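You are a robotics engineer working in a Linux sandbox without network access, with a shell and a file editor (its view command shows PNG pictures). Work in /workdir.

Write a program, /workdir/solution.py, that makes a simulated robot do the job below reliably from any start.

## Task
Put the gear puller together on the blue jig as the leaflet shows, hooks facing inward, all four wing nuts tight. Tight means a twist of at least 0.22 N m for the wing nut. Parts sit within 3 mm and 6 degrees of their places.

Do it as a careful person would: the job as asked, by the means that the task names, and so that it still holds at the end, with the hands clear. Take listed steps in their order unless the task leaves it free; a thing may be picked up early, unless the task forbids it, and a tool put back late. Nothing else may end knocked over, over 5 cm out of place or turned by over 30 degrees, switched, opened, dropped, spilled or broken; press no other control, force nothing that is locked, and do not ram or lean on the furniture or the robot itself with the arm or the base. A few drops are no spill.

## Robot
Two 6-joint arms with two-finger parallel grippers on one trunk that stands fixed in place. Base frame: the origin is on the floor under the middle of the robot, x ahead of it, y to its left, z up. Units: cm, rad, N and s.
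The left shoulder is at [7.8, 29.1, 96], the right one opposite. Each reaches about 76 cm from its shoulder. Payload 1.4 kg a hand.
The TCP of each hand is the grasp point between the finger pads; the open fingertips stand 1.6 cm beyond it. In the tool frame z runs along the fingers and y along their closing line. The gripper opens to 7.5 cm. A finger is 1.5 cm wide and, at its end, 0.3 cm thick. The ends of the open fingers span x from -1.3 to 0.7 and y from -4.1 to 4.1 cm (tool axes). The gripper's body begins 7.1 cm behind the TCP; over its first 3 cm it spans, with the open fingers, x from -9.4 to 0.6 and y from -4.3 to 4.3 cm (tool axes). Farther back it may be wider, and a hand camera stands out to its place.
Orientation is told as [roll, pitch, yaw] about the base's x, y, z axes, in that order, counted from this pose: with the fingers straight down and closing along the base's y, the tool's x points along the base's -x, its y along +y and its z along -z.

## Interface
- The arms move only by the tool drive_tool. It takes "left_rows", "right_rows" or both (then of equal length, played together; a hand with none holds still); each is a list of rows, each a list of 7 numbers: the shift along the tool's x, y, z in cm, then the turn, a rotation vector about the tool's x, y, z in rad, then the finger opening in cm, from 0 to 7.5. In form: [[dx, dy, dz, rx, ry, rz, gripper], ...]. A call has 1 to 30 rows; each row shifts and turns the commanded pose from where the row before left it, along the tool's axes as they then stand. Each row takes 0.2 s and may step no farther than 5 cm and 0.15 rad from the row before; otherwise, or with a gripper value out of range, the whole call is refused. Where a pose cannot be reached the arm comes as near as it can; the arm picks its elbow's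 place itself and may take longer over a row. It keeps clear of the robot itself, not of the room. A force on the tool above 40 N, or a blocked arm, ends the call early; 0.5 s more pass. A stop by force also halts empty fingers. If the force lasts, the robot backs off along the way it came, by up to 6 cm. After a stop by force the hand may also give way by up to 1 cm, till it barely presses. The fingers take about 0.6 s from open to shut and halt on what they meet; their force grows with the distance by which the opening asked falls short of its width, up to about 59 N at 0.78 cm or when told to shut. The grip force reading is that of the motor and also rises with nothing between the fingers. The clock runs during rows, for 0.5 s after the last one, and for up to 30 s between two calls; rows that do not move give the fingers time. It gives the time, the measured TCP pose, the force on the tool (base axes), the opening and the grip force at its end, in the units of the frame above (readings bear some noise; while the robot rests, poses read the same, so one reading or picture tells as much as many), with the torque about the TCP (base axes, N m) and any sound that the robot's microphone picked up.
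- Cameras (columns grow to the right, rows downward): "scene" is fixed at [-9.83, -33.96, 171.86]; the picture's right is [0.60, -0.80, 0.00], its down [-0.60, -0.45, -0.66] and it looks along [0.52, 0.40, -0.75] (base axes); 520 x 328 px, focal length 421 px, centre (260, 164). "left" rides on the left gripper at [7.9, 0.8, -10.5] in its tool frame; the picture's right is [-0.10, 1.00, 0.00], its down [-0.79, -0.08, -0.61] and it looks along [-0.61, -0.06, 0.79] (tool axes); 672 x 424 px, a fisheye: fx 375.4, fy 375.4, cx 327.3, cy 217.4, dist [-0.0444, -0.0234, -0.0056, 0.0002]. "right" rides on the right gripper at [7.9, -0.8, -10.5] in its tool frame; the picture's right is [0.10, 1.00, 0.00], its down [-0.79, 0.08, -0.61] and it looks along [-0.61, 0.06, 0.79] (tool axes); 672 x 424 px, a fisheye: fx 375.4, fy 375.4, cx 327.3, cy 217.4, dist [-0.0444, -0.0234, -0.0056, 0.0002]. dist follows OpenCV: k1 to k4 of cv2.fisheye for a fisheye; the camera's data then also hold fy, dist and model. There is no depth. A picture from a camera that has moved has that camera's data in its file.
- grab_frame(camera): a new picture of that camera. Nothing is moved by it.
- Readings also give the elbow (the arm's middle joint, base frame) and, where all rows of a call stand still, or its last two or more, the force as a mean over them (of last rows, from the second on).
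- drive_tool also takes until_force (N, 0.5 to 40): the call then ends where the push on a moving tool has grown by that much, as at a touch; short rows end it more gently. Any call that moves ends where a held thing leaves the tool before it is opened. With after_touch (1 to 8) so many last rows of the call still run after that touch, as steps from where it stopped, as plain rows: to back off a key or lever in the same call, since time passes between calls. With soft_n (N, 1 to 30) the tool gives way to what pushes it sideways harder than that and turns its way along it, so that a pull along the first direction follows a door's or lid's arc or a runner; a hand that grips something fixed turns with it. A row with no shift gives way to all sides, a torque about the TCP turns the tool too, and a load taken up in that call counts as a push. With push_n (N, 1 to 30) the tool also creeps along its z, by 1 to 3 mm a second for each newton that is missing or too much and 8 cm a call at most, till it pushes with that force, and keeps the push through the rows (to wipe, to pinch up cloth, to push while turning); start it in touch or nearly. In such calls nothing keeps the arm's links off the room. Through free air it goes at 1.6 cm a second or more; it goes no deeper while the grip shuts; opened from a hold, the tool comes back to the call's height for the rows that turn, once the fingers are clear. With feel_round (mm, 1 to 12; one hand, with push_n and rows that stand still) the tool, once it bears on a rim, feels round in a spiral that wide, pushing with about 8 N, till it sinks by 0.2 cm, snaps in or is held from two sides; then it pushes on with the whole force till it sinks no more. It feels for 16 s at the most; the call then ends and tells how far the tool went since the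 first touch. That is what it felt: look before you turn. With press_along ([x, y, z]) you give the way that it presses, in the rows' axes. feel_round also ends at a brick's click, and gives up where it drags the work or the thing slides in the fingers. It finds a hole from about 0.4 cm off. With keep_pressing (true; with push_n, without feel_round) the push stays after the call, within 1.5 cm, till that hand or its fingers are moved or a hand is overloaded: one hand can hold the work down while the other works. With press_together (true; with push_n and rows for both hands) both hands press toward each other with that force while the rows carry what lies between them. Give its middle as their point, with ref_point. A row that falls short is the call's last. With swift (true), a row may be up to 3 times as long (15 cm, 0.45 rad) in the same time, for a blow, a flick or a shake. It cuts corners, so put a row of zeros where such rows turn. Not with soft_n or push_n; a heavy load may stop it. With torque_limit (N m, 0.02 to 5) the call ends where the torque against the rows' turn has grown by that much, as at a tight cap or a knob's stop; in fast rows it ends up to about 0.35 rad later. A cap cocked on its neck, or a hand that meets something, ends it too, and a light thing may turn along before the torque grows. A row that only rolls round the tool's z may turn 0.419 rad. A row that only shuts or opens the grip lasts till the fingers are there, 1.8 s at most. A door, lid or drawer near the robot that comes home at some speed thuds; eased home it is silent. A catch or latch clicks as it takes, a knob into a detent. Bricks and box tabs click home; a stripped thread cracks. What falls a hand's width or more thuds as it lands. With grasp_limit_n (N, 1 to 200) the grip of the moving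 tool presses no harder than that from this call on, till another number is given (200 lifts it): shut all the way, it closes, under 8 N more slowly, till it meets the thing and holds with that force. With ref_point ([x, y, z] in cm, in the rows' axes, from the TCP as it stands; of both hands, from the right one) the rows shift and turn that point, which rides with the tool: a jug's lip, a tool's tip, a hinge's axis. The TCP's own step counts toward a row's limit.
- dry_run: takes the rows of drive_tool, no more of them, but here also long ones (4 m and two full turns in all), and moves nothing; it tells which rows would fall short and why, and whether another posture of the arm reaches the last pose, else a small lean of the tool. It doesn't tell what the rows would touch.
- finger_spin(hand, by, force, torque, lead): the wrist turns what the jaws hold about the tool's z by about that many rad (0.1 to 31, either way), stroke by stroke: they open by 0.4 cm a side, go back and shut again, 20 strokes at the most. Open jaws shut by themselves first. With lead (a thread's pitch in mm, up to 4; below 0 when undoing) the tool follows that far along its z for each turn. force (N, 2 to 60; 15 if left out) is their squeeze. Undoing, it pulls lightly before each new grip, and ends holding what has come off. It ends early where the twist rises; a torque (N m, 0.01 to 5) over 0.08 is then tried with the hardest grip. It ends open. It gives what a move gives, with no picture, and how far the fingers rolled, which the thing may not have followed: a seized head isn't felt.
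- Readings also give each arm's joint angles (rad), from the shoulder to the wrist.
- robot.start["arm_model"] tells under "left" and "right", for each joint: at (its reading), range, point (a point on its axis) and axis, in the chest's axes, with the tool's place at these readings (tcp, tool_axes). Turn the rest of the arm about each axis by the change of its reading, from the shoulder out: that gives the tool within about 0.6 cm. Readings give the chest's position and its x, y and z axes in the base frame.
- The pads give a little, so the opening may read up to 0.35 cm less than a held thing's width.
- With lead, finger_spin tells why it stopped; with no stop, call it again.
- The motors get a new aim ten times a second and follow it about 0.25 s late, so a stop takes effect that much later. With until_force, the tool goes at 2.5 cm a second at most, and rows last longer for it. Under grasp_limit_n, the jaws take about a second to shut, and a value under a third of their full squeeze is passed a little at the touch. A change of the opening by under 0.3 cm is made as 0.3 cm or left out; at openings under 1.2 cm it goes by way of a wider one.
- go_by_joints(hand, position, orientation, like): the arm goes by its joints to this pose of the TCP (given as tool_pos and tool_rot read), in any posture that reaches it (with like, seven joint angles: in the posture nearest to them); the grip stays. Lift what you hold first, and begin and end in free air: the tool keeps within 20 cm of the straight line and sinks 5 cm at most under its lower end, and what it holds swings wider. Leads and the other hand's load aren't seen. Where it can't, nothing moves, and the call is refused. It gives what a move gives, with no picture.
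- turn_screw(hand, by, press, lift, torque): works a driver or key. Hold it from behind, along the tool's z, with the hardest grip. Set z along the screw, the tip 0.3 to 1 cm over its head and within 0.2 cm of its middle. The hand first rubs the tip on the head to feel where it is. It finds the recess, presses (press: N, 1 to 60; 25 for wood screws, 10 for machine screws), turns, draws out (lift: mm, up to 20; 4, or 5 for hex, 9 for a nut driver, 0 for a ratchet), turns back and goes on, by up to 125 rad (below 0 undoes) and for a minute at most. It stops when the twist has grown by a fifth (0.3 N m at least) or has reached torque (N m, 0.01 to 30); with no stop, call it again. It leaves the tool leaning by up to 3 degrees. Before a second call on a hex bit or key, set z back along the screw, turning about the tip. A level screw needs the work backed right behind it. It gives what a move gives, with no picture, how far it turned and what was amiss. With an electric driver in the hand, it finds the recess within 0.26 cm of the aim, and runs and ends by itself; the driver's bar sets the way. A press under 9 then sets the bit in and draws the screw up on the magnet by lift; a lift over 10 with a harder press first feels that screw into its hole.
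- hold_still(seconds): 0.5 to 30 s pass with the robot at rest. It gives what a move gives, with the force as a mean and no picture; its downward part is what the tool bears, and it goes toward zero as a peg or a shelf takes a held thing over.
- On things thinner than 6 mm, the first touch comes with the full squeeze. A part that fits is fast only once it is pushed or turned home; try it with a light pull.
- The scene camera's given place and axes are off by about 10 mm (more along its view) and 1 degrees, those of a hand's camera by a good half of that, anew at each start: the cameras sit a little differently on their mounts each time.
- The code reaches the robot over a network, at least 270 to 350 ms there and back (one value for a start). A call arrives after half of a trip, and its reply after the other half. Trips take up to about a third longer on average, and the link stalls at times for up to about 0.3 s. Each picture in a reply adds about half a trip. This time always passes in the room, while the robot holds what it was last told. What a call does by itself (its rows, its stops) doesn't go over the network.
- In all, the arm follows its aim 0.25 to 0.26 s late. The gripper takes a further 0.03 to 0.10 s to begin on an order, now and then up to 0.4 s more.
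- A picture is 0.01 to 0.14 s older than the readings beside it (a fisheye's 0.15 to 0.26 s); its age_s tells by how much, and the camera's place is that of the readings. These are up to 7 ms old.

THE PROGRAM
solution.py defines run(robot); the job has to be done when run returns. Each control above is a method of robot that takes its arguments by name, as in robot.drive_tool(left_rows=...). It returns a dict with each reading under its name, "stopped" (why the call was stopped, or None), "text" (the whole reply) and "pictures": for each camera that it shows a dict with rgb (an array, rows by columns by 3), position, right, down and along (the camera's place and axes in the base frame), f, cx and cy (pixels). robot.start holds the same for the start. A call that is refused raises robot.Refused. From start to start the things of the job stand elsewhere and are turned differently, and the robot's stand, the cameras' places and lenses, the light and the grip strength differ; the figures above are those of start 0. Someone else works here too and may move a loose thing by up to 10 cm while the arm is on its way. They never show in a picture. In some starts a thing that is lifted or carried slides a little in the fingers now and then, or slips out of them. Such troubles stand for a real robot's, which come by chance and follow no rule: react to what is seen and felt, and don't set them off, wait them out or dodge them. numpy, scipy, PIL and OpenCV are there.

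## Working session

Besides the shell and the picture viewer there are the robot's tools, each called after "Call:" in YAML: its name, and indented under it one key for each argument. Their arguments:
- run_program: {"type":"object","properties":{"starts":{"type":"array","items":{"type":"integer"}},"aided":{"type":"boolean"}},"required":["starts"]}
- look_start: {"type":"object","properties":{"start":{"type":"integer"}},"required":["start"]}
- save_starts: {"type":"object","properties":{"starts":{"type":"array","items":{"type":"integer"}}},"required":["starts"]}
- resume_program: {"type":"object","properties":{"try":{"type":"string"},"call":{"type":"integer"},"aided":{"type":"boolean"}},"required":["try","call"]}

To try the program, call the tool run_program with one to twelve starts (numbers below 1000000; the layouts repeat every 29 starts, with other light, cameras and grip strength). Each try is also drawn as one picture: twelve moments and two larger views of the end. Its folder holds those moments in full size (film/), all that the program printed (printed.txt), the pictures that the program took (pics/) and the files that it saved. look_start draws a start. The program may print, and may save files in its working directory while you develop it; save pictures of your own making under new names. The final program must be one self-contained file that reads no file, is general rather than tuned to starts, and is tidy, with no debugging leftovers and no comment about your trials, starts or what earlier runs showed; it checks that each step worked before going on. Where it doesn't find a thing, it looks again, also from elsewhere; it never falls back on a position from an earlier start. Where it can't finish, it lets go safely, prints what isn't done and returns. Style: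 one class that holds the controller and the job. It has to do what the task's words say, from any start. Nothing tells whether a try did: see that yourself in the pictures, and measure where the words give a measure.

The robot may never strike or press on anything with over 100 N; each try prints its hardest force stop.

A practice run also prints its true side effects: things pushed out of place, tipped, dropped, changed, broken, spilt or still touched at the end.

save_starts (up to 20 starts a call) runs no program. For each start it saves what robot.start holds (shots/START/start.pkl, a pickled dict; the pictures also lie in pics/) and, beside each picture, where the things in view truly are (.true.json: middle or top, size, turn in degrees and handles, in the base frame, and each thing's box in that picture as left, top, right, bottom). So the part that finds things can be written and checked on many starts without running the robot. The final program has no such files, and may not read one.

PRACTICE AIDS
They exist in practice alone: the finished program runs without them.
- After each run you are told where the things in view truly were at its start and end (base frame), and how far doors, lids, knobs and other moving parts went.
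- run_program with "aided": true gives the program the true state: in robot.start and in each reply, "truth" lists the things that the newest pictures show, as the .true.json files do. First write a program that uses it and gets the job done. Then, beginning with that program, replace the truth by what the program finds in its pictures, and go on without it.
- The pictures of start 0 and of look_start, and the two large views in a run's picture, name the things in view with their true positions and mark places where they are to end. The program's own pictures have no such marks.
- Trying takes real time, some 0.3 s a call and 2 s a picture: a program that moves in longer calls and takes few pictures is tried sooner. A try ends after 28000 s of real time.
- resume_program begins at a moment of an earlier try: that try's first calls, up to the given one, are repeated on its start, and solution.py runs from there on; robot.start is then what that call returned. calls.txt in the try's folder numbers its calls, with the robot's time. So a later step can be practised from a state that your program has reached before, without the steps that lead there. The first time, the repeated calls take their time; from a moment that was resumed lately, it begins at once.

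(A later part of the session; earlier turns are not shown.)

```bash
cd /workdir; cat src/b_shapes.py; cat dev/pic.py; sed -n 380,545p runs/040_start153/calls.txt | cut -c1-150 | grep -i -E 'grab|frame' 
```

```text
# ---------------------------------------------------------------- the things of the job

TABLE, BOARD, PLATE = 74.0, 74.9, 75.0
PITCH = 0.15
OVER_WINGS = 3.1        # by how much the fingers rise to pass over a nut's wings
TIGHT = 0.3             # the twist, in N m, from which a nut counts as tight with a margin
NOTCH = np.pi / 12      # the step in which a nut's turns are planned
FARTHER = (0, 0, 0.25, -0.25, 0.12, -0.12, 0)   # from try to try, the shift of an aim along the camera's sight, where it is least sure
DETOUR = 3.0            # what it costs to put a part down on the way, in the units that plans are weighed in
LAST_RESORT = np.inf    # the cost of a grip that serves only to get a part out of a tight place
JIG_SIZE, BOARD_SIZE = (21.17, 28.95), (31, 24)
POCKETS = [(7.8, 0.12), (4.0, 6.0), (-4.0, 6.0), (-7.8, 0.12)]
ALONG_Y = frame(axes=turn(-X * np.pi / 2))
UPRIGHT = frame(axes=turn(X * np.pi / 2))
STANDING = np.eye(3)
FLIP = frame(axes=turn(Y * np.pi))


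def bulk(part):
    """A prism that only hides things."""
    part.edges = part.edges[:0]
    return part


def jig_shape():
    """The jig, from the middle of its plate's top: y runs from the hooks' end to the yoke's."""
    parts = [prism(rounded(*JIG_SIZE, 0.8), -0.9, 0, step=0.6)]
    for x, y in POCKETS:
        parts += [prism(ring(1.405, x, y), 0, 1.17, [hexagon(1.74, x, y)], step=0.25), bulk(prism(ring(1.2, x, y), 0, 0.55))]
    for side in (1, -1):
        parts.append(prism(rounded(3.98, 1.6, 0, 8 * side, -10), 0, 1.76, step=0.3))
        for k in (1, -1):
            parts.append(prism(ring(0.29, 8 * side + 1.4 * k, -10, 10), 1.76, 2.53))
            parts.append(prism(ring(0.41, 9.39 * side, 13.3 * k, 12), 0, 0.1, foot=False))
    parts.append(bulk(prism(rounded(8.6, 1.6, 0, 0, -12.6), -0.1, 0)))
    return solid(*parts, *[prism(rounded(1.99, 1.19, 0, 0, y), 0, 1.65, step=0.3) for y in (10, -4)])


def board_shape(strips, height):
    return solid(prism(rounded(*BOARD_SIZE), -0.9, 0, step=0.6),
                 *[prism(rounded(length, width, 0, x, y), 0, height, step=0.3) for length, width, x, y in strips])


BOARDS = {'rack': board_shape([(0.88, 22, x, 0) for x in (7.2, 11.6, -6.2)], 0.78),
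          'board': board_shape([(1.7, 1.7, 4, 4.5), (1.7, 1.7, 12.8, 4.4), (1.7, 1.7, 8.4, -5.5)], 1.3)}
SLOTS = [(kind, level(x, y, 0.78)) for kind, x in (('link', 9.4), ('washer', -6.2)) for y in (8.7, 2.9, -2.9, -8.7)]


def board_fit(views, shape, start):
    """Fits a board to views.  What stands on it counts once more, since only that tells which way round it lies."""
    spread = np.array([0.6, 0.6, 0.1, 0.003, 0.003, 0.03])
    fit = settle(views, shape, start, start, spread, (), (9, 7, 5, 4, 3, 2.5))
    fit.match += settle(views, solid(*shape.prisms[1:]), fit.pose, fit.pose, spread / 4, (), (3, 2.5)).match
    return fit


def bolt_shape():
    return solid(prism(hexagon(1.69), 0, 0.6, step=0.15), prism(ring(0.5, corners=20), 0.6, 2.62, step=0.15),
                 prism(ring(0.5, corners=20), 2.62, 3.97, foot=False, step=0.15))


def nut_shape():
    wing = np.array([(0.95, 0.05), (2.12, 1.3), (2.15, 1.88), (1.9, 2.16), (1.52, 2.09), (0.77, 1.04)])
    return solid(prism(ring(0.94), 0, 1.0, [ring(0.53, corners=20)], step=0.15),
                 *[prism(wing * (side, 1), -0.175, 0.175, pose=UPRIGHT, step=0.15) for side in (1, -1)])


def jaw_shape():
    """A jaw from the middle of its hole: the shank runs along -y and the hook points along -x."""
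    edge = [(-2.5, -12.9), (-2.56, -12.55), (-1.05, -12.45), (-0.71, -11.9), (-0.7, -3.15), (-1.3, 0.05), (-0.32, 3.47),
            (-0.08, 3.8), (0.22, 3.9), (0.63, 3.83), (0.97, 3.48), (1.29, 0.05), (1.06, -3.1), (1.05, -12.4), (0.63, -13.29),
            (-0.25, -13.59)]
    return solid(prism(np.array(edge), -0.58, 0.58, [ring(0.545)], step=0.25))


def yoke_shape():
    """The yoke from between its holes: the spindle's tip points along -y."""
    angles = np.linspace(-1.42, 1.42, 12)
    ear = np.vstack([(1.5, -1.58), np.c_[4 + 1.195 * np.cos(angles), 1.195 * np.sin(angles)], (1.5, 1.58)])
    return solid(*[prism(ear * (side, 1), -0.55, 0.55, [ring(0.535, 4 * side)]) for side in (1, -1)],
                 prism(ring(1.695), -1.82, 1.82, pose=ALONG_Y, taper=0.875),
                 prism(ring(0.655, corners=16), -11.95, 5.25, pose=ALONG_Y, step=0.3),
                 prism(ring(0.0655, corners=16), -12.85, -11.95, pose=ALONG_Y, taper=10),
                 prism(hexagon(1.61), 5.25, 6.95, pose=ALONG_Y))


def spins(count):
    return [level(0, 0, 0, 2 * np.pi * k / count) for k in range(count)]


def pinches(centres, yaws, width, leans=(0,)):
    """Places to grip: a frame whose y is the closing line, the width there and how ill it suits."""
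    return [Item(pose=level(*centre, np.radians(yaw)) @ frame(axes=turn(X * np.radians(lean))), width=width, cost=cost + abs(lean) / 8)
            for *centre, cost in centres for yaw in yaws for lean in leans]


# Of each kind of part: its shape, the ways that it rests, how far it may lean at rest, from what lean it falls upright,
# the turns that leave it alike, its mass in kg, its centre of mass, and where it is gripped and how far the fingers reach below that.
KINDS = {
    'bolt': Item(shape=bolt_shape(), count=4, rests=[STANDING, turn(Y * 1.69)], sway=0.1, topple=0.37, alike=spins(6),
                 mass=0.033, middle=(0, 0, 1.6), depths=(0.95, 0.48),
                 pinches=pinches([(0, 0, 2.5, 0), (0, 0, 3.2, 0.5)], range(0, 360, 15), 1.0) + pinches([(0, 0, 2, -8)], (90, 270), 4.1, (83, -83))),
    'link': Item(shape=solid(prism(rounded(9.4, 2.4, 1.2), 0, 0.5, [ring(0.53, 3.5), ring(0.53, -3.5)])),
                 count=4, rests=[STANDING], sway=0.08, topple=0, alike=spins(2), mass=0.08, middle=(0, 0, 0.25), depths=(0.45, 0.21),
                 pinches=pinches([(0, 0, 0.25, 0), (0.7, 0, 0.25, 0.6), (-0.7, 0, 0.25, 0.6)], (0, 180), 2.4)),
    'washer': Item(shape=solid(prism(ring(1.1), 0, 0.22, [ring(0.56)], step=0.15)),
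                   count=4, rests=[STANDING], sway=0.3, topple=0, alike=spins(24), mass=0.005, middle=(0, 0, 0.1), depths=(0.5, 0.28, 0.08),
                   pinches=pinches([(0, 0, 0.11, 0)], range(0, 360, 15), 2.2)),
    'nut': Item(shape=nut_shape(), count=4, rests=[STANDING, turn(X * 2.13)], sway=0.2, topple=0.77, alike=spins(2),
                mass=0.03, middle=(0, 0, 0.75), depths=(0.5, 0.3),
                pinches=pinches([(0, 0, 0.65, 0)], (0, 180), 1.88) + pinches([(0, 0, 0.65, 0.5)], (20, 160, 200, 340), 1.88)
                + pinches([(0, 0, 0.65, 1.5)], (40, 140, 220, 320), 1.88) + pinches([(0, 0, 1.6, 2.5)], (90, 270), 4.28)
                + pinches([(1.7, 0, 1.7, 8), (-1.7, 0, 1.7, 8)], (0, 180), 0.35)
                + [pinch for side, way in product((1, -1), repeat=2)
                   for pinch in pinches([(1.65 * side, 0, 1.5, LAST_RESORT)], np.multiply((77, 90, 103), side * way), 0.95, (36 * way,))]),
    'jaw': Item(shape=jaw_shape(), count=2, rests=[STANDING, FLIP[:3, :3]], sway=0.1, topple=0, alike=spins(1),
                mass=0.28, middle=(0, -4.8, 0), depths=(0.46, 0.28, 0.15),
                pinches=pinches([(0.17, y, 0, 0.4 * abs(y + 4.6)) for y in (-4.6, -3.7, -5.6, -6.6, -7.6)], (90, 270), 1.75)
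                + pinches([(0, 0.05, 0, 9)], (90, 270), 2.59) + pinches([(0.16, 2, 0, 12)], (84, 264), 1.95)
                + pinches([(0.17, -4.6, 0, 7)], (90, 270), 1.94, (11, -11)) + pinches([(-1.85, -12.85, 0, 15)], (-6.6, 173.4), 0.85)),
    'yoke': Item(shape=yoke_shape(), count=1, rests=[STANDING], sway=0.3, topple=0, alike=[np.eye(4), FLIP],
                 mass=0.5, middle=(0, -1.2, 0), depths=(0.95, 0.55, 0.3),
                 pinches=pinches([(0, -3.5, 0, 0), (0, -4.5, 0, 1.5), (0, 3.3, 0, 3)], (90, 270), 1.31, range(-40, 41, 8))),
}


def seats():
    """The leaflet's steps in order, far side first: what goes where on the jig, and how far above that it first touches."""
    bars = [(np.add(one, other) / 2, np.arctan2(*np.subtract(one, other)[::-1])) for one, other in (POCKETS[:2], POCKETS[2:])]
    steps = [('bolt', level(x, y, 0.56), 0.61) for x, y in POCKETS]
    steps += [('link', level(*middle, 1.19, yaw), 3.35) for middle, yaw in bars]
    steps += [('yoke', level(0, POCKETS[1][1], 2.3), 2.8)]
    steps += [('jaw', level(*POCKETS[0], 2.31), 2.8), ('jaw', level(*POCKETS[3], 2.31) @ FLIP, 2.8)]
    steps += [('link', level(*middle, 2.9, yaw), 1.65) for middle, yaw in bars]
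    steps += [('washer', level(x, y, 3.4), 1.15) for x, y in POCKETS]
    steps += [('nut', level(x, y, 3.62), 0.92) for x, y in POCKETS]
    return [Item(kind=kind, pose=pose, drop=drop, part=None, tight=False) for kind, pose, drop in steps]


# ---------------------------------------------------------------- the hand

TIP, FRONT = 1.55, 0.58
FINGER = np.array([(-6.4, -10.5, 2.55), (-4.5, -9.7, 2.15), (-3.0, -5.0, 1.65), (-1.0, -2.45, 0.98), (TIP, -0.48, 0.33)])  # z, back, thickness
LENS = np.array([7.9, 0, -10.5])
DOWN = np.diag([-1.0, 1.0, -1.0])


def hand_gap(points, width, opening):
    """How far points, in the tool's axes, lie from the hand while its fingers move between two openings."""
    x, y, z = points[..., 0], np.abs(points[..., 1]), points[..., 2]
    back, thick = np.interp(z, FINGER[:, 0], FINGER[:, 1]), np.interp(z, FINGER[:, 0], FINGER[:, 2])
    slant = np.where((z < -3) & (z > -4.5), 0.3, 0.7)
    fingers = reduce(np.maximum, [x - FRONT, (back - x) * slant, width / 2 - y, (y - opening / 2 - thick) * 0.95, z - TIP, -7 - z])
    body = reduce(np.maximum, [x - 1.0, -10.6 - x, y - np.maximum(5.2, opening / 2 + 2.6), z + 6.3, -11 - z])
    return np.minimum(np.minimum(fingers, body), np.linalg.norm(points - LENS, axis=-1) - 2.3)


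def finger_corners(opening, side):
    """The four corners of each cross-section of a finger."""
    return np.array([[(x, side * (opening / 2 + y), z) for x in (FRONT, back) for y in (0, thick)] for z, back, thick in FINGER])


# Points on the hand and wrist: place, the radius to keep clear round it, and how it moves with the opening.
HAND = np.array([(*corner, 0.3 * (corner[2] < 0), side / 2) for side in (1, -1) for corner in finger_corners(0, side).reshape(-1, 3)]
                + [(*corner, 0.3, 0) for corner in product((1.0, -4.8, -10.6), (-5.2, 0, 5.2), (-6.3, -10.5))]
                + [(*LENS, 2.6, 0), (4, 0, -12, 1.8, 0)] + [(-4.4, 0, z, 4.8, 0) for z in (-13, -17, -21)])


def hand_points(tools, opening):
    return carry(tools, HAND[:, :3] + np.multiply.outer(opening, HAND[:, 4])[..., None] * Y)


@cache
def grips_of(kind):
    """All ways to hold a kind of part: the tool's poses in the part's axes, the widths and the costs."""
    kind, found = KINDS[kind], []
    cloud, zs = thin(kind.shape.cloud, 0.25), np.linspace(-2, TIP, 143)
    pad = np.vstack([np.c_[np.interp(zs, FINGER[:, 0], FINGER[:, 1]), 0 * zs, zs], np.c_[0 * zs + FRONT, 0 * zs, zs],
                     np.linspace((FINGER[-1, 1], 0, TIP), (FRONT, 0, TIP), 40)])
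    for rest, pinch, tilt, (rank, depth) in product(kind.rests, kind.pinches, np.radians(range(-45, 56, 5)), enumerate(kind.depths)):
        line, axes = pinch.pose[:3, 1], turn(-Y * tilt) @ DOWN
        if abs(rest[2] @ line) > (0.15 if kind.topple and pinch.cost < LAST_RESORT else 0.7):
            continue
        along = unit(np.cross(line, rest[2]))
        points = pad @ axes.T
        level_there = points[:, 2].min() + depth
        chord = points[points[:, 2] < level_there, 0]
        tool = frame(pinch.pose[:3, 3], np.c_[along, line, np.cross(along, line)]) @ frame((-(chord.min() + chord.max()) / 2, 0, -level_there), axes)
        if hand_gap(carry(inverse(tool), cloud), pinch.width + 0.35, pinch.width + 0.35).min() > -0.02:
            found.append((tool, pinch.width, pinch.cost + 0.8 * rank))
    tools, widths, costs = map(np.array, zip(*found))
    return Item(tools=tools, widths=widths, costs=costs)


def over_ground(kind, axes):
    """Which grips keep the hand above the level ground that a part, turned so, rests on."""
    grips = grips_of(kind)
    tools = frame(-Z * (KINDS[kind].shape.cloud @ axes[2]).min(), axes) @ grips.tools
    return ((hand_points(tools, grips.widths + 1)[..., 2] - HAND[:, 3]).min(1) > 0) & (tools[:, 2, 2] < -0.55)


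FINGER_SHAPE = solid(
    prism(np.vstack([FINGER[:, [2, 0]] + (0.04, 0.03), (-0.04, TIP + 0.03), (-0.04, -6.4)]), -0.5, FRONT + 0.04,
          pose=frame(axes=np.array([Y, Z, X]).T)),
    prism(np.vstack([FINGER[:, [1, 0]], (FRONT, TIP), (FRONT, -6.4)]), -0.35, 0.06, pose=UPRIGHT))


def middle_of(part):
    return carry(part.pose, KINDS[part.kind].middle)


def fingers_in(view):
    return [(FINGER_SHAPE, view.tool @ frame(Y * side * view.opening / 2, np.diag([1, side, 1]))) for side in (1, -1)]


def likeness(kind, pose, other):
    """By how far two poses of a part differ, but for turns that leave it alike."""
    points = KINDS[kind].shape.cloud[::25]
    return min(np.linalg.norm(carry(pose @ alike, points) - carry(other, points), axis=1).max() for alike in KINDS[kind].alike)
"""pic.py RUN call[,call..] [w] [scale] [overlay] : crops round the fingertips"""
exec(open('/workdir/dev/lib.py').read())
import os
w=int(sys.argv[2]) if len(sys.argv)>2 else 160; sc=int(sys.argv[3]) if len(sys.argv)>3 else 3; ov=len(sys.argv)>4
ims=[];tags=[];D={}
for spec in sys.argv[1].split(','):
    if ':' in spec: run,spec=spec.split(':')
    if run not in D: D[run]=loadrun(run)
    e=min(D[run]['pics'],key=lambda e:abs(e['n']-int(spec))); v=viewof(e)
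    v.raw=(255*(v.raw/255)**0.7).astype(np.uint8)
    A=make_arm(e['h'],pickle.load(open('/workdir/shots/0/start.pkl','rb'))); A.error=e['error']; T=tool_at(A,e['q'])
    th=[(KINDS[k].shape,p if g is None else T@g) for k,p,g,s in e['parts']]
    im=draw(v,(th if sys.argv[4]=='all' else [(KINDS[t.kind].shape,e['jig']@t.pose) for t in seats() if t.kind in sys.argv[4].split(',')]) if ov else [],th if ov and sys.argv[4]=='all' else [],sc)
    x=int(np.clip(int(os.environ.get("CX",335))-w/2,0,672-w)); h=min(424,w*4//5); y=int(np.clip(int(os.environ.get('CY',215))-h/2,0,424-h))
    ims.append(cv2.rotate(im[y*sc:(y+h)*sc,x*sc:(x+w)*sc],cv2.ROTATE_180)); tags.append(f"{run} #{e['n']} {e.get('tag','')}")
mont(ims,'/workdir/tmp/a.png',max(1,1400//(w*sc)),1,tags)
382 710.3 s grab_frame
385 717.6 s grab_frame
396 734.1 s grab_frame
399 738.5 s grab_frame
404 746.8 s grab_frame
414 763.4 s grab_frame
417 771.0 s grab_frame
428 788.4 s grab_frame
430 791.0 s grab_frame
432 794.1 s grab_frame
434 797.3 s grab_frame
437 803.7 s grab_frame
445 816.3 s grab_frame
452 827.9 s grab_frame
455 835.5 s grab_frame
463 848.2 s grab_frame
467 855.5 s grab_frame
475 867.9 s grab_frame
479 874.0 s grab_frame
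481 876.9 s grab_frame
483 879.8 s grab_frame
486 885.1 s grab_frame
498 903.4 s grab_frame
500 906.2 s grab_frame
502 909.1 s grab_frame
507 923.8 s grab_frame
517 938.5 s grab_frame
528 958.1 s grab_frame
533 971.4 s grab_frame
545 991.1 s grab_frame
```

```bash
cd /workdir; python3 dev/pic.py 040_start153:385,404,417,455,463,467,475,486,517,533 560 1; ls runs/040_start153
```

```text
calls.txt
film
film.png
log.pkl
log.txt
pics
printed.txt
solution.py
state_s0.pkl
state_s1.pkl
state_s2.pkl
state_s3.pkl
state_s4.pkl
state_s5.pkl
state_s6.pkl
state_s7.pkl
```

View /workdir/tmp/a.png

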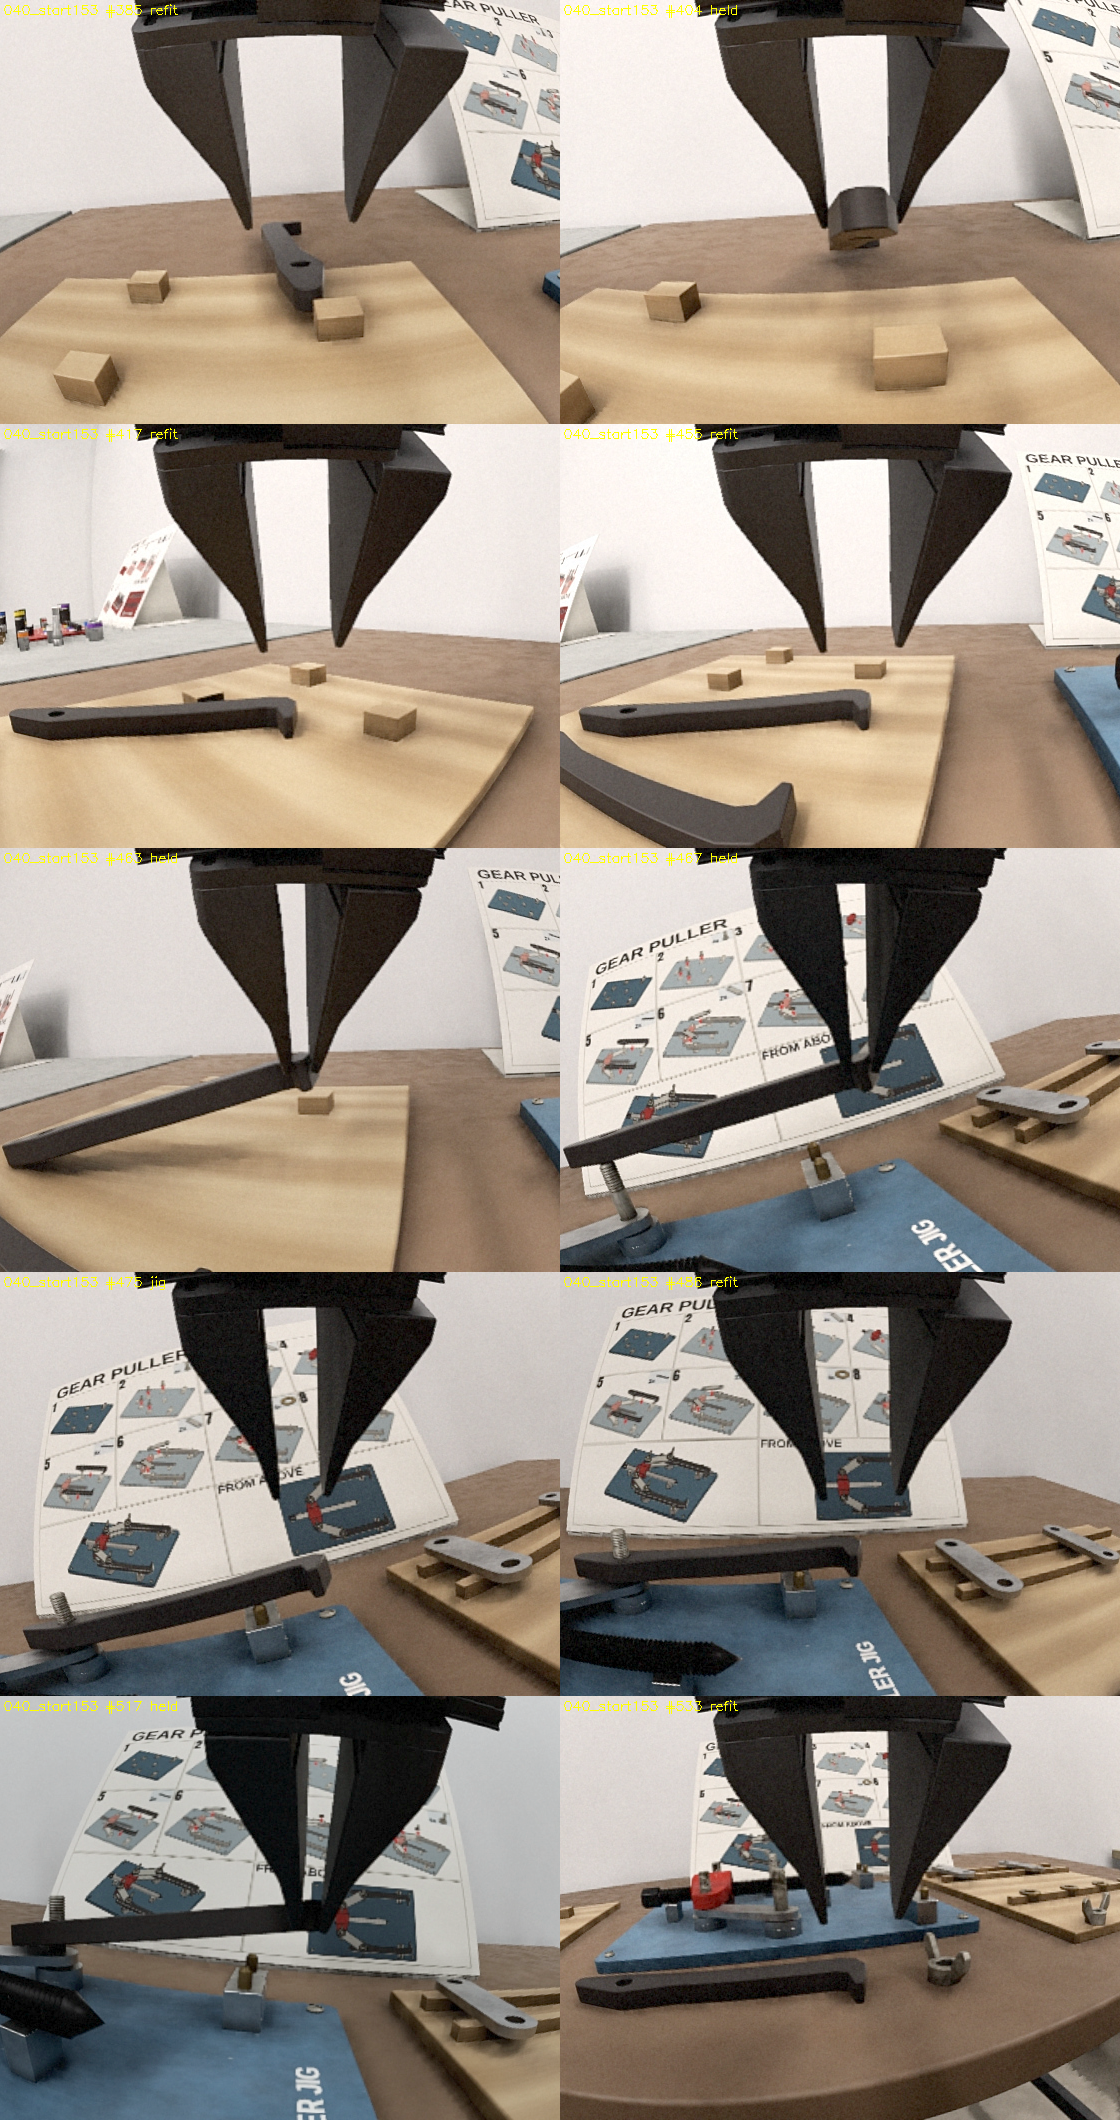

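```bash
cd /workdir; grep -v -E 'identify|review| jig |slot|refit' runs/040_start170/log.txt | awk '$1>=415 && $1<=690' | cut -c1-170; echo; grep -v -E 'identify|review| jig |slot|refit' runs/040_start167/log.txt | awk '$1>=285 && $1<=345' | cut -c1-170
```

```text
416 held yoke 0.68 [ -0.5  -1.0  -0.1 | -1.2  -0.6   0.7] 1.36
420 held yoke 0.66 [ -0.0  -0.1   0.0 | -0.2   0.1   0.0] 1.36
423 aimed [  1.1   0.3  32.9 | -0.3  -0.1   0.2]
424 tap [ -1.4  -1.8  24.3 | -0.9   0.9  -0.2]
425 sunk [  0.6  -3.2   1.4 | -1.7   0.2   0.3]
428 seat yoke 0.66 [  0.7  -0.1   0.4 |  0.3  -0.1   0.6] else (0.53, array([ 0.07, -0.06,  0.16,  0.03,  0.02,  0.01]))
428 verdict 0.66 [  0.7  -0.1   0.4 |  0.3  -0.1   0.6]
428 === move jaw jaw right True 11.77 [31.8, -6.8, 74.6] -9.81 1.94 776.60
436 reach [ -0.0  -1.5  -0.5 |  1.0  -0.3   0.2]
437 shut 1.94 1.81 56.00
439 held jaw 0.85 [ -0.7  -1.7   0.5 | -0.2  -7.4   0.2] 1.76
439 !! trouble a jaw sits wrongly in the fingers
449 === move jaw jaw right True 10.00 [31.6, 7.6, 75.1] 24.50 1.94 814.10
459 reach [  1.1   3.9  -3.4 | -0.7   0.5   0.8]
460 shut 1.94 1.81 55.40
462 held jaw 0.84 [ -0.6   2.3  -2.6 | -0.0  -6.7   0.7] 1.74
462 !! trouble a jaw sits wrongly in the fingers
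473 === move jaw jaw right True 14.09 [33.5, 10.7, 74.6] 24.51 1.94 853.60
481 reach [  0.5  -1.0   0.1 |  0.1   0.2   0.0]
482 shut 1.94 1.77 56.10
484 held jaw 0.82 [ -1.3   1.9   0.4 | -0.0  -5.0   0.7] 1.74
484 !! trouble a jaw sits wrongly in the fingers
496 === move jaw jaw right True 13.00 [33.9, 15.3, 74.6] 43.96 1.94 888.00
504 reach [ -1.0  -2.7  -0.6 |  0.3  -0.4  -0.1]
505 shut 1.94 1.81 56.00
507 held jaw 0.58 [  0.1   1.0  -0.2 | -0.8  -7.2  -0.2] 1.73
511 held jaw 0.69 [ -0.1   0.1  -0.0 | -0.2  -2.4   0.1] 1.73
511 !! trouble a jaw sits wrongly in the fingers
523 === move jaw jaw right True 15.72 [34.0, 10.6, 74.6] 20.00 0.85 933.80
530 reach [ -0.2   1.4   0.1 | -0.4  -0.2  -0.4]
531 shut 0.85 0.81 55.50
533 held jaw 0.88 [  0.5   0.1  -5.6 | -1.6   0.0   0.4] 0.81
537 held jaw 0.83 [ -0.6   0.2  -1.1 | -0.2   0.1   0.7] 0.81
538 aimed [  1.4   0.9  30.5 | -0.0  -0.4   0.0]
539 tap [ -2.5  -1.6  22.8 | -0.8   0.7  -0.1]
540 sunk [ -2.1  -1.5   3.3 | -0.6   0.7  -0.3]
541 sunk [  0.2  -2.0   3.8 | -0.5   0.4  -0.7]
544 seat jaw 0.20 [  0.4  -0.2   0.5 | -0.2  -0.0  -0.9] else (0.81, array([ 0.1 ,  0.05,  0.07, -0.06,  0.07, -0.03]))
544 verdict 0.81 [  1.0   0.5   0.7 | -3.6   4.0  -1.7]
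544 !! trouble a jaw is not on its seat
552 seat jaw 0.69 [  0.4  -0.3   1.0 | -2.9   3.0  -1.5] else (0.72, array([ 0.05, -0.03,  0.1 , -0.05,  0.08, -0.03]))
552 verdict 0.69 [  0.4  -0.3   1.0 | -2.9   3.0  -1.5]
552 seat jaw 0.69 [  0.4  -0.3   1.0 | -2.9   3.0  -1.5] else (0.72, array([ 0.05, -0.03,  0.1 , -0.05,  0.08, -0.03]))
552 === move jaw jaw right True 14.44 [60.3, -9.4, 77.4] -26.73 1.94 985.00
562 reach [ -1.8   0.8  -0.8 | -0.0  -0.9   0.1]
563 shut 1.94 1.77 55.90
565 held jaw 0.73 [ -1.4   1.5   1.5 |  0.7  -5.1   0.6] 1.77
569 held jaw 0.80 [  0.4   0.1  -0.4 | -0.0  -4.0  -0.0] 1.77
569 !! trouble a jaw sits wrongly in the fingers
581 === move jaw jaw right True 15.02 [32.1, -13.7, 74.6] -4.91 1.94 1030.00
589 reach [  0.3   0.9  -0.3 | -0.4   0.7  -0.9]
590 shut 1.94 1.84 55.60
592 held jaw 0.82 [ -0.4  -1.4  -0.5 | -0.3  -7.4   0.2] 1.76
592 !! trouble a jaw sits wrongly in the fingers
602 === move jaw jaw right True 16.37 [39.0, -37.4, 75.5] -4.91 1.94 1064.20
610 reach [  0.9   0.5   0.1 |  0.1   0.4   0.3]
611 shut 1.94 1.84 55.40
613 held jaw 0.87 [ -0.3  -0.6  -1.4 | -0.9  -8.2   0.1] 1.76
613 !! trouble a jaw sits wrongly in the fingers
624 === move jaw jaw right True 16.75 [51.2, -37.7, 75.5] 24.51 1.94 1097.80
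631 reach [  1.1  -1.3  -0.2 |  0.1   0.1  -0.0]
632 shut 1.94 1.74 55.70
634 held jaw 0.80 [ -0.7   2.3   1.6 | -0.4  -7.8  -0.0] 1.74
634 !! trouble a jaw sits wrongly in the fingers
645 === move jaw jaw right True 15.53 [50.6, -59.7, 74.6] 43.96 1.94 1136.40
653 reach [ -1.4  -0.7   0.2 | -0.2  -0.7   0.3]
654 shut 1.94 1.73 55.90
656 held jaw 0.42 [ -0.4   1.2   2.1 | -0.4  -2.3  -0.4] 1.73
660 held jaw 0.50 [  0.0  -0.3  -0.1 | -0.2  -2.7   0.0] 1.73
663 aimed [ -1.3  -1.1  31.5 | -1.2  -0.9  -1.1]
664 tap [ -2.8  -3.5  15.3 | -1.3  -0.7  -0.3]
665 sunk [  0.2  -0.5   0.6 | -0.4  -1.1  -0.4]
668 seat jaw 0.78 [  0.0  -0.3  -0.1 | -0.2   0.5   0.1] else (0.52, array([ 0.02, -0.  ,  0.3 ,  0.02,  0.04,  0.  ]))
668 verdict 0.78 [  0.0  -0.3  -0.1 | -0.2   0.5   0.1]
668 === move jaw jaw left True 2.33 [43.7, 29.5, 75.5] 40.00 1.75 1173.50
677 reach [  1.1  -0.7  -0.4 |  0.2  -0.3  -0.1]
678 shut 1.75 1.76 56.50
680 held jaw 0.83 [ -0.3  -0.6   0.2 |  0.2  -1.1  -0.0] 1.76
684 held jaw 0.83 [ -0.2  -0.0   3.4 | -0.9   0.1   0.3] 1.72
687 aimed [ -2.1  -0.1  26.8 |  0.4   0.4  -0.2]
688 tap [ -0.8   2.1  18.2 |  1.3   0.2   0.3]
689 sunk [ -0.1  -1.8   0.1 |  0.4  -0.4  -0.3]

285 seat yoke 0.71 [ -0.7  -0.6   0.3 | -0.1   0.3   0.3] else (0.71, array([-0.07, -0.07,  0.02, -0.  ,  0.01,  0.01]))
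285 verdict 0.71 [ -0.7  -0.6   0.3 | -0.1   0.3   0.3]
285 === move jaw jaw right True 0.18 [26.9, 0.8, 74.6] 10.00 1.75 507.70
294 reach [ -1.4  -0.1  -1.1 | -0.1  -0.5   0.3]
295 shut 1.75 1.76 52.10
297 held jaw 0.79 [ -1.1  -0.7   1.6 | -2.5   3.0  -0.1] 1.76
301 held jaw 0.77 [ -0.1  -1.0   0.4 |  0.5  -0.1   0.0] 1.76
302 aimed [  0.3  -1.4  32.9 | -0.2   0.0  -0.1]
303 tap [ -2.8  -2.3  15.9 | -0.5   1.5  -0.2]
304 sunk [ -2.1  -1.8   7.5 | -1.0   1.3  -0.9]
305 sunk [ -1.5  -1.5   6.9 | -1.2   1.1  -1.3]
308 seat jaw 0.72 [  0.7  -0.1   0.3 | -3.8   0.2  -1.9] else (0.79, array([ 0.09, -0.01,  0.13, -0.09,  0.05, -0.04]))
308 verdict 0.72 [  0.7  -0.1   0.3 | -3.8   0.2  -1.9]
308 !! trouble a jaw is not on its seat
316 seat jaw 0.62 [  0.7  -0.3   0.8 | -2.8   2.1  -1.9] else (0.71, array([ 0.06, -0.03,  0.12, -0.07,  0.08, -0.04]))
316 verdict 0.71 [  0.6  -0.3   1.2 | -4.2   4.5  -2.5]
316 seat jaw 0.62 [  0.7  -0.3   0.8 | -2.8   2.1  -1.9] else (0.71, array([ 0.06, -0.03,  0.12, -0.07,  0.08, -0.04]))
316 === move jaw jaw right True 0.60 [50.1, -6.5, 77.4] 4.26 1.75 563.80
322 reach [ -0.4   0.6   0.8 |  0.1  -0.3   0.5]
323 shut 1.75 1.76 52.20
325 held jaw 0.79 [  1.3   1.4  -1.1 | -0.4  -0.0  -0.3] 1.76
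329 held jaw 0.78 [  0.1  -0.1  -0.4 | -0.1  -0.3  -0.1] 1.76
330 aimed [  0.1   1.3  31.9 | -0.7  -0.6   0.2]
331 tap [ -0.8  -2.2  22.4 | -1.6   0.2  -0.4]
332 sunk [ -1.0  -1.0  -1.2 | -1.5   0.3  -0.4]
335 seat jaw 0.84 [ -0.1  -0.4   0.5 | -0.2  -0.9  -0.8] else (0.86, array([-0.01, -0.04,  0.21,  0.01, -0.02, -0.01]))
335 verdict 0.84 [ -0.1  -0.4   0.5 | -0.2  -0.9  -0.8]
335 === move jaw jaw left True 2.00 [29.9, 35.2, 75.5] 15.00 1.75 593.30
```

```bash
cd /workdir; grep -H -A12 -E '=== move jaw jaw .* 0.85 [0-9.]+$' runs/0{2,3,4}*/log.txt | grep -E '=== move jaw jaw .* 0.85 [0-9.]+$|shut 0.85|trouble|verdict' | sed 's#runs/##; s#/log.txt##' | cut -c1-130 | grep -v start153
```

```text
029_start37:436 === move jaw jaw left True 18.14 [40.8, 68.4, 74.5] 40.72 0.85 763.90
029_start37-448 shut 0.85 0.81 59.30
029_start37-450 !! trouble a jaw sits wrongly in the fingers
029_start37-471 !! trouble no jaw is at hand
029_start37:507 === move jaw jaw left True 19.61 [41.5, 69.4, 74.5] 40.10 0.85 870.70
029_start37-517 !! trouble the fingers did not get round a jaw
029_start37-525 !! trouble no jaw is at hand
032_start39:388 === move jaw jaw right True 15.75 [34.1, 0.9, 74.6] 15.00 0.85 731.60
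032_start39-399 shut 0.85 0.83 57.50
032_start39:422 === move jaw jaw right True 17.00 [59.8, -11.3, 77.4] 36.03 0.85 791.40
032_start39-430 shut 0.85 0.00 43.70
032_start39-431 !! trouble a jaw was missed
032_start39:439 === move jaw jaw right True 17.64 [59.8, -11.1, 77.4] 16.85 0.85 819.50
032_start39-450 shut 0.85 0.83 56.80
034_start66:463 === move jaw jaw left True 18.20 [38.6, 68.3, 74.6] 40.00 0.85 842.40
034_start66-474 shut 0.85 0.00 45.20
034_start66-475 !! trouble a jaw was missed
034_start66:508 === move jaw jaw left True 19.32 [50.9, 50.8, 75.5] 45.00 0.85 920.60
034_start66-518 shut 0.85 0.00 45.20
034_start66-519 !! trouble a jaw was missed
034_start66:527 === move jaw jaw left True 20.84 [50.9, 50.8, 75.5] 45.00 0.85 954.00
034_start66-535 shut 0.85 0.83 59.20
035_start95:374 === move jaw jaw left True 17.91 [51.6, 53.9, 75.5] 45.00 0.85 675.80
035_start95-381 shut 0.85 0.80 59.30
035_start95-395 !! trouble a jaw slipped
040_start170:523 === move jaw jaw right True 15.72 [34.0, 10.6, 74.6] 20.00 0.85 933.80
040_start170-531 shut 0.85 0.81 55.50
```

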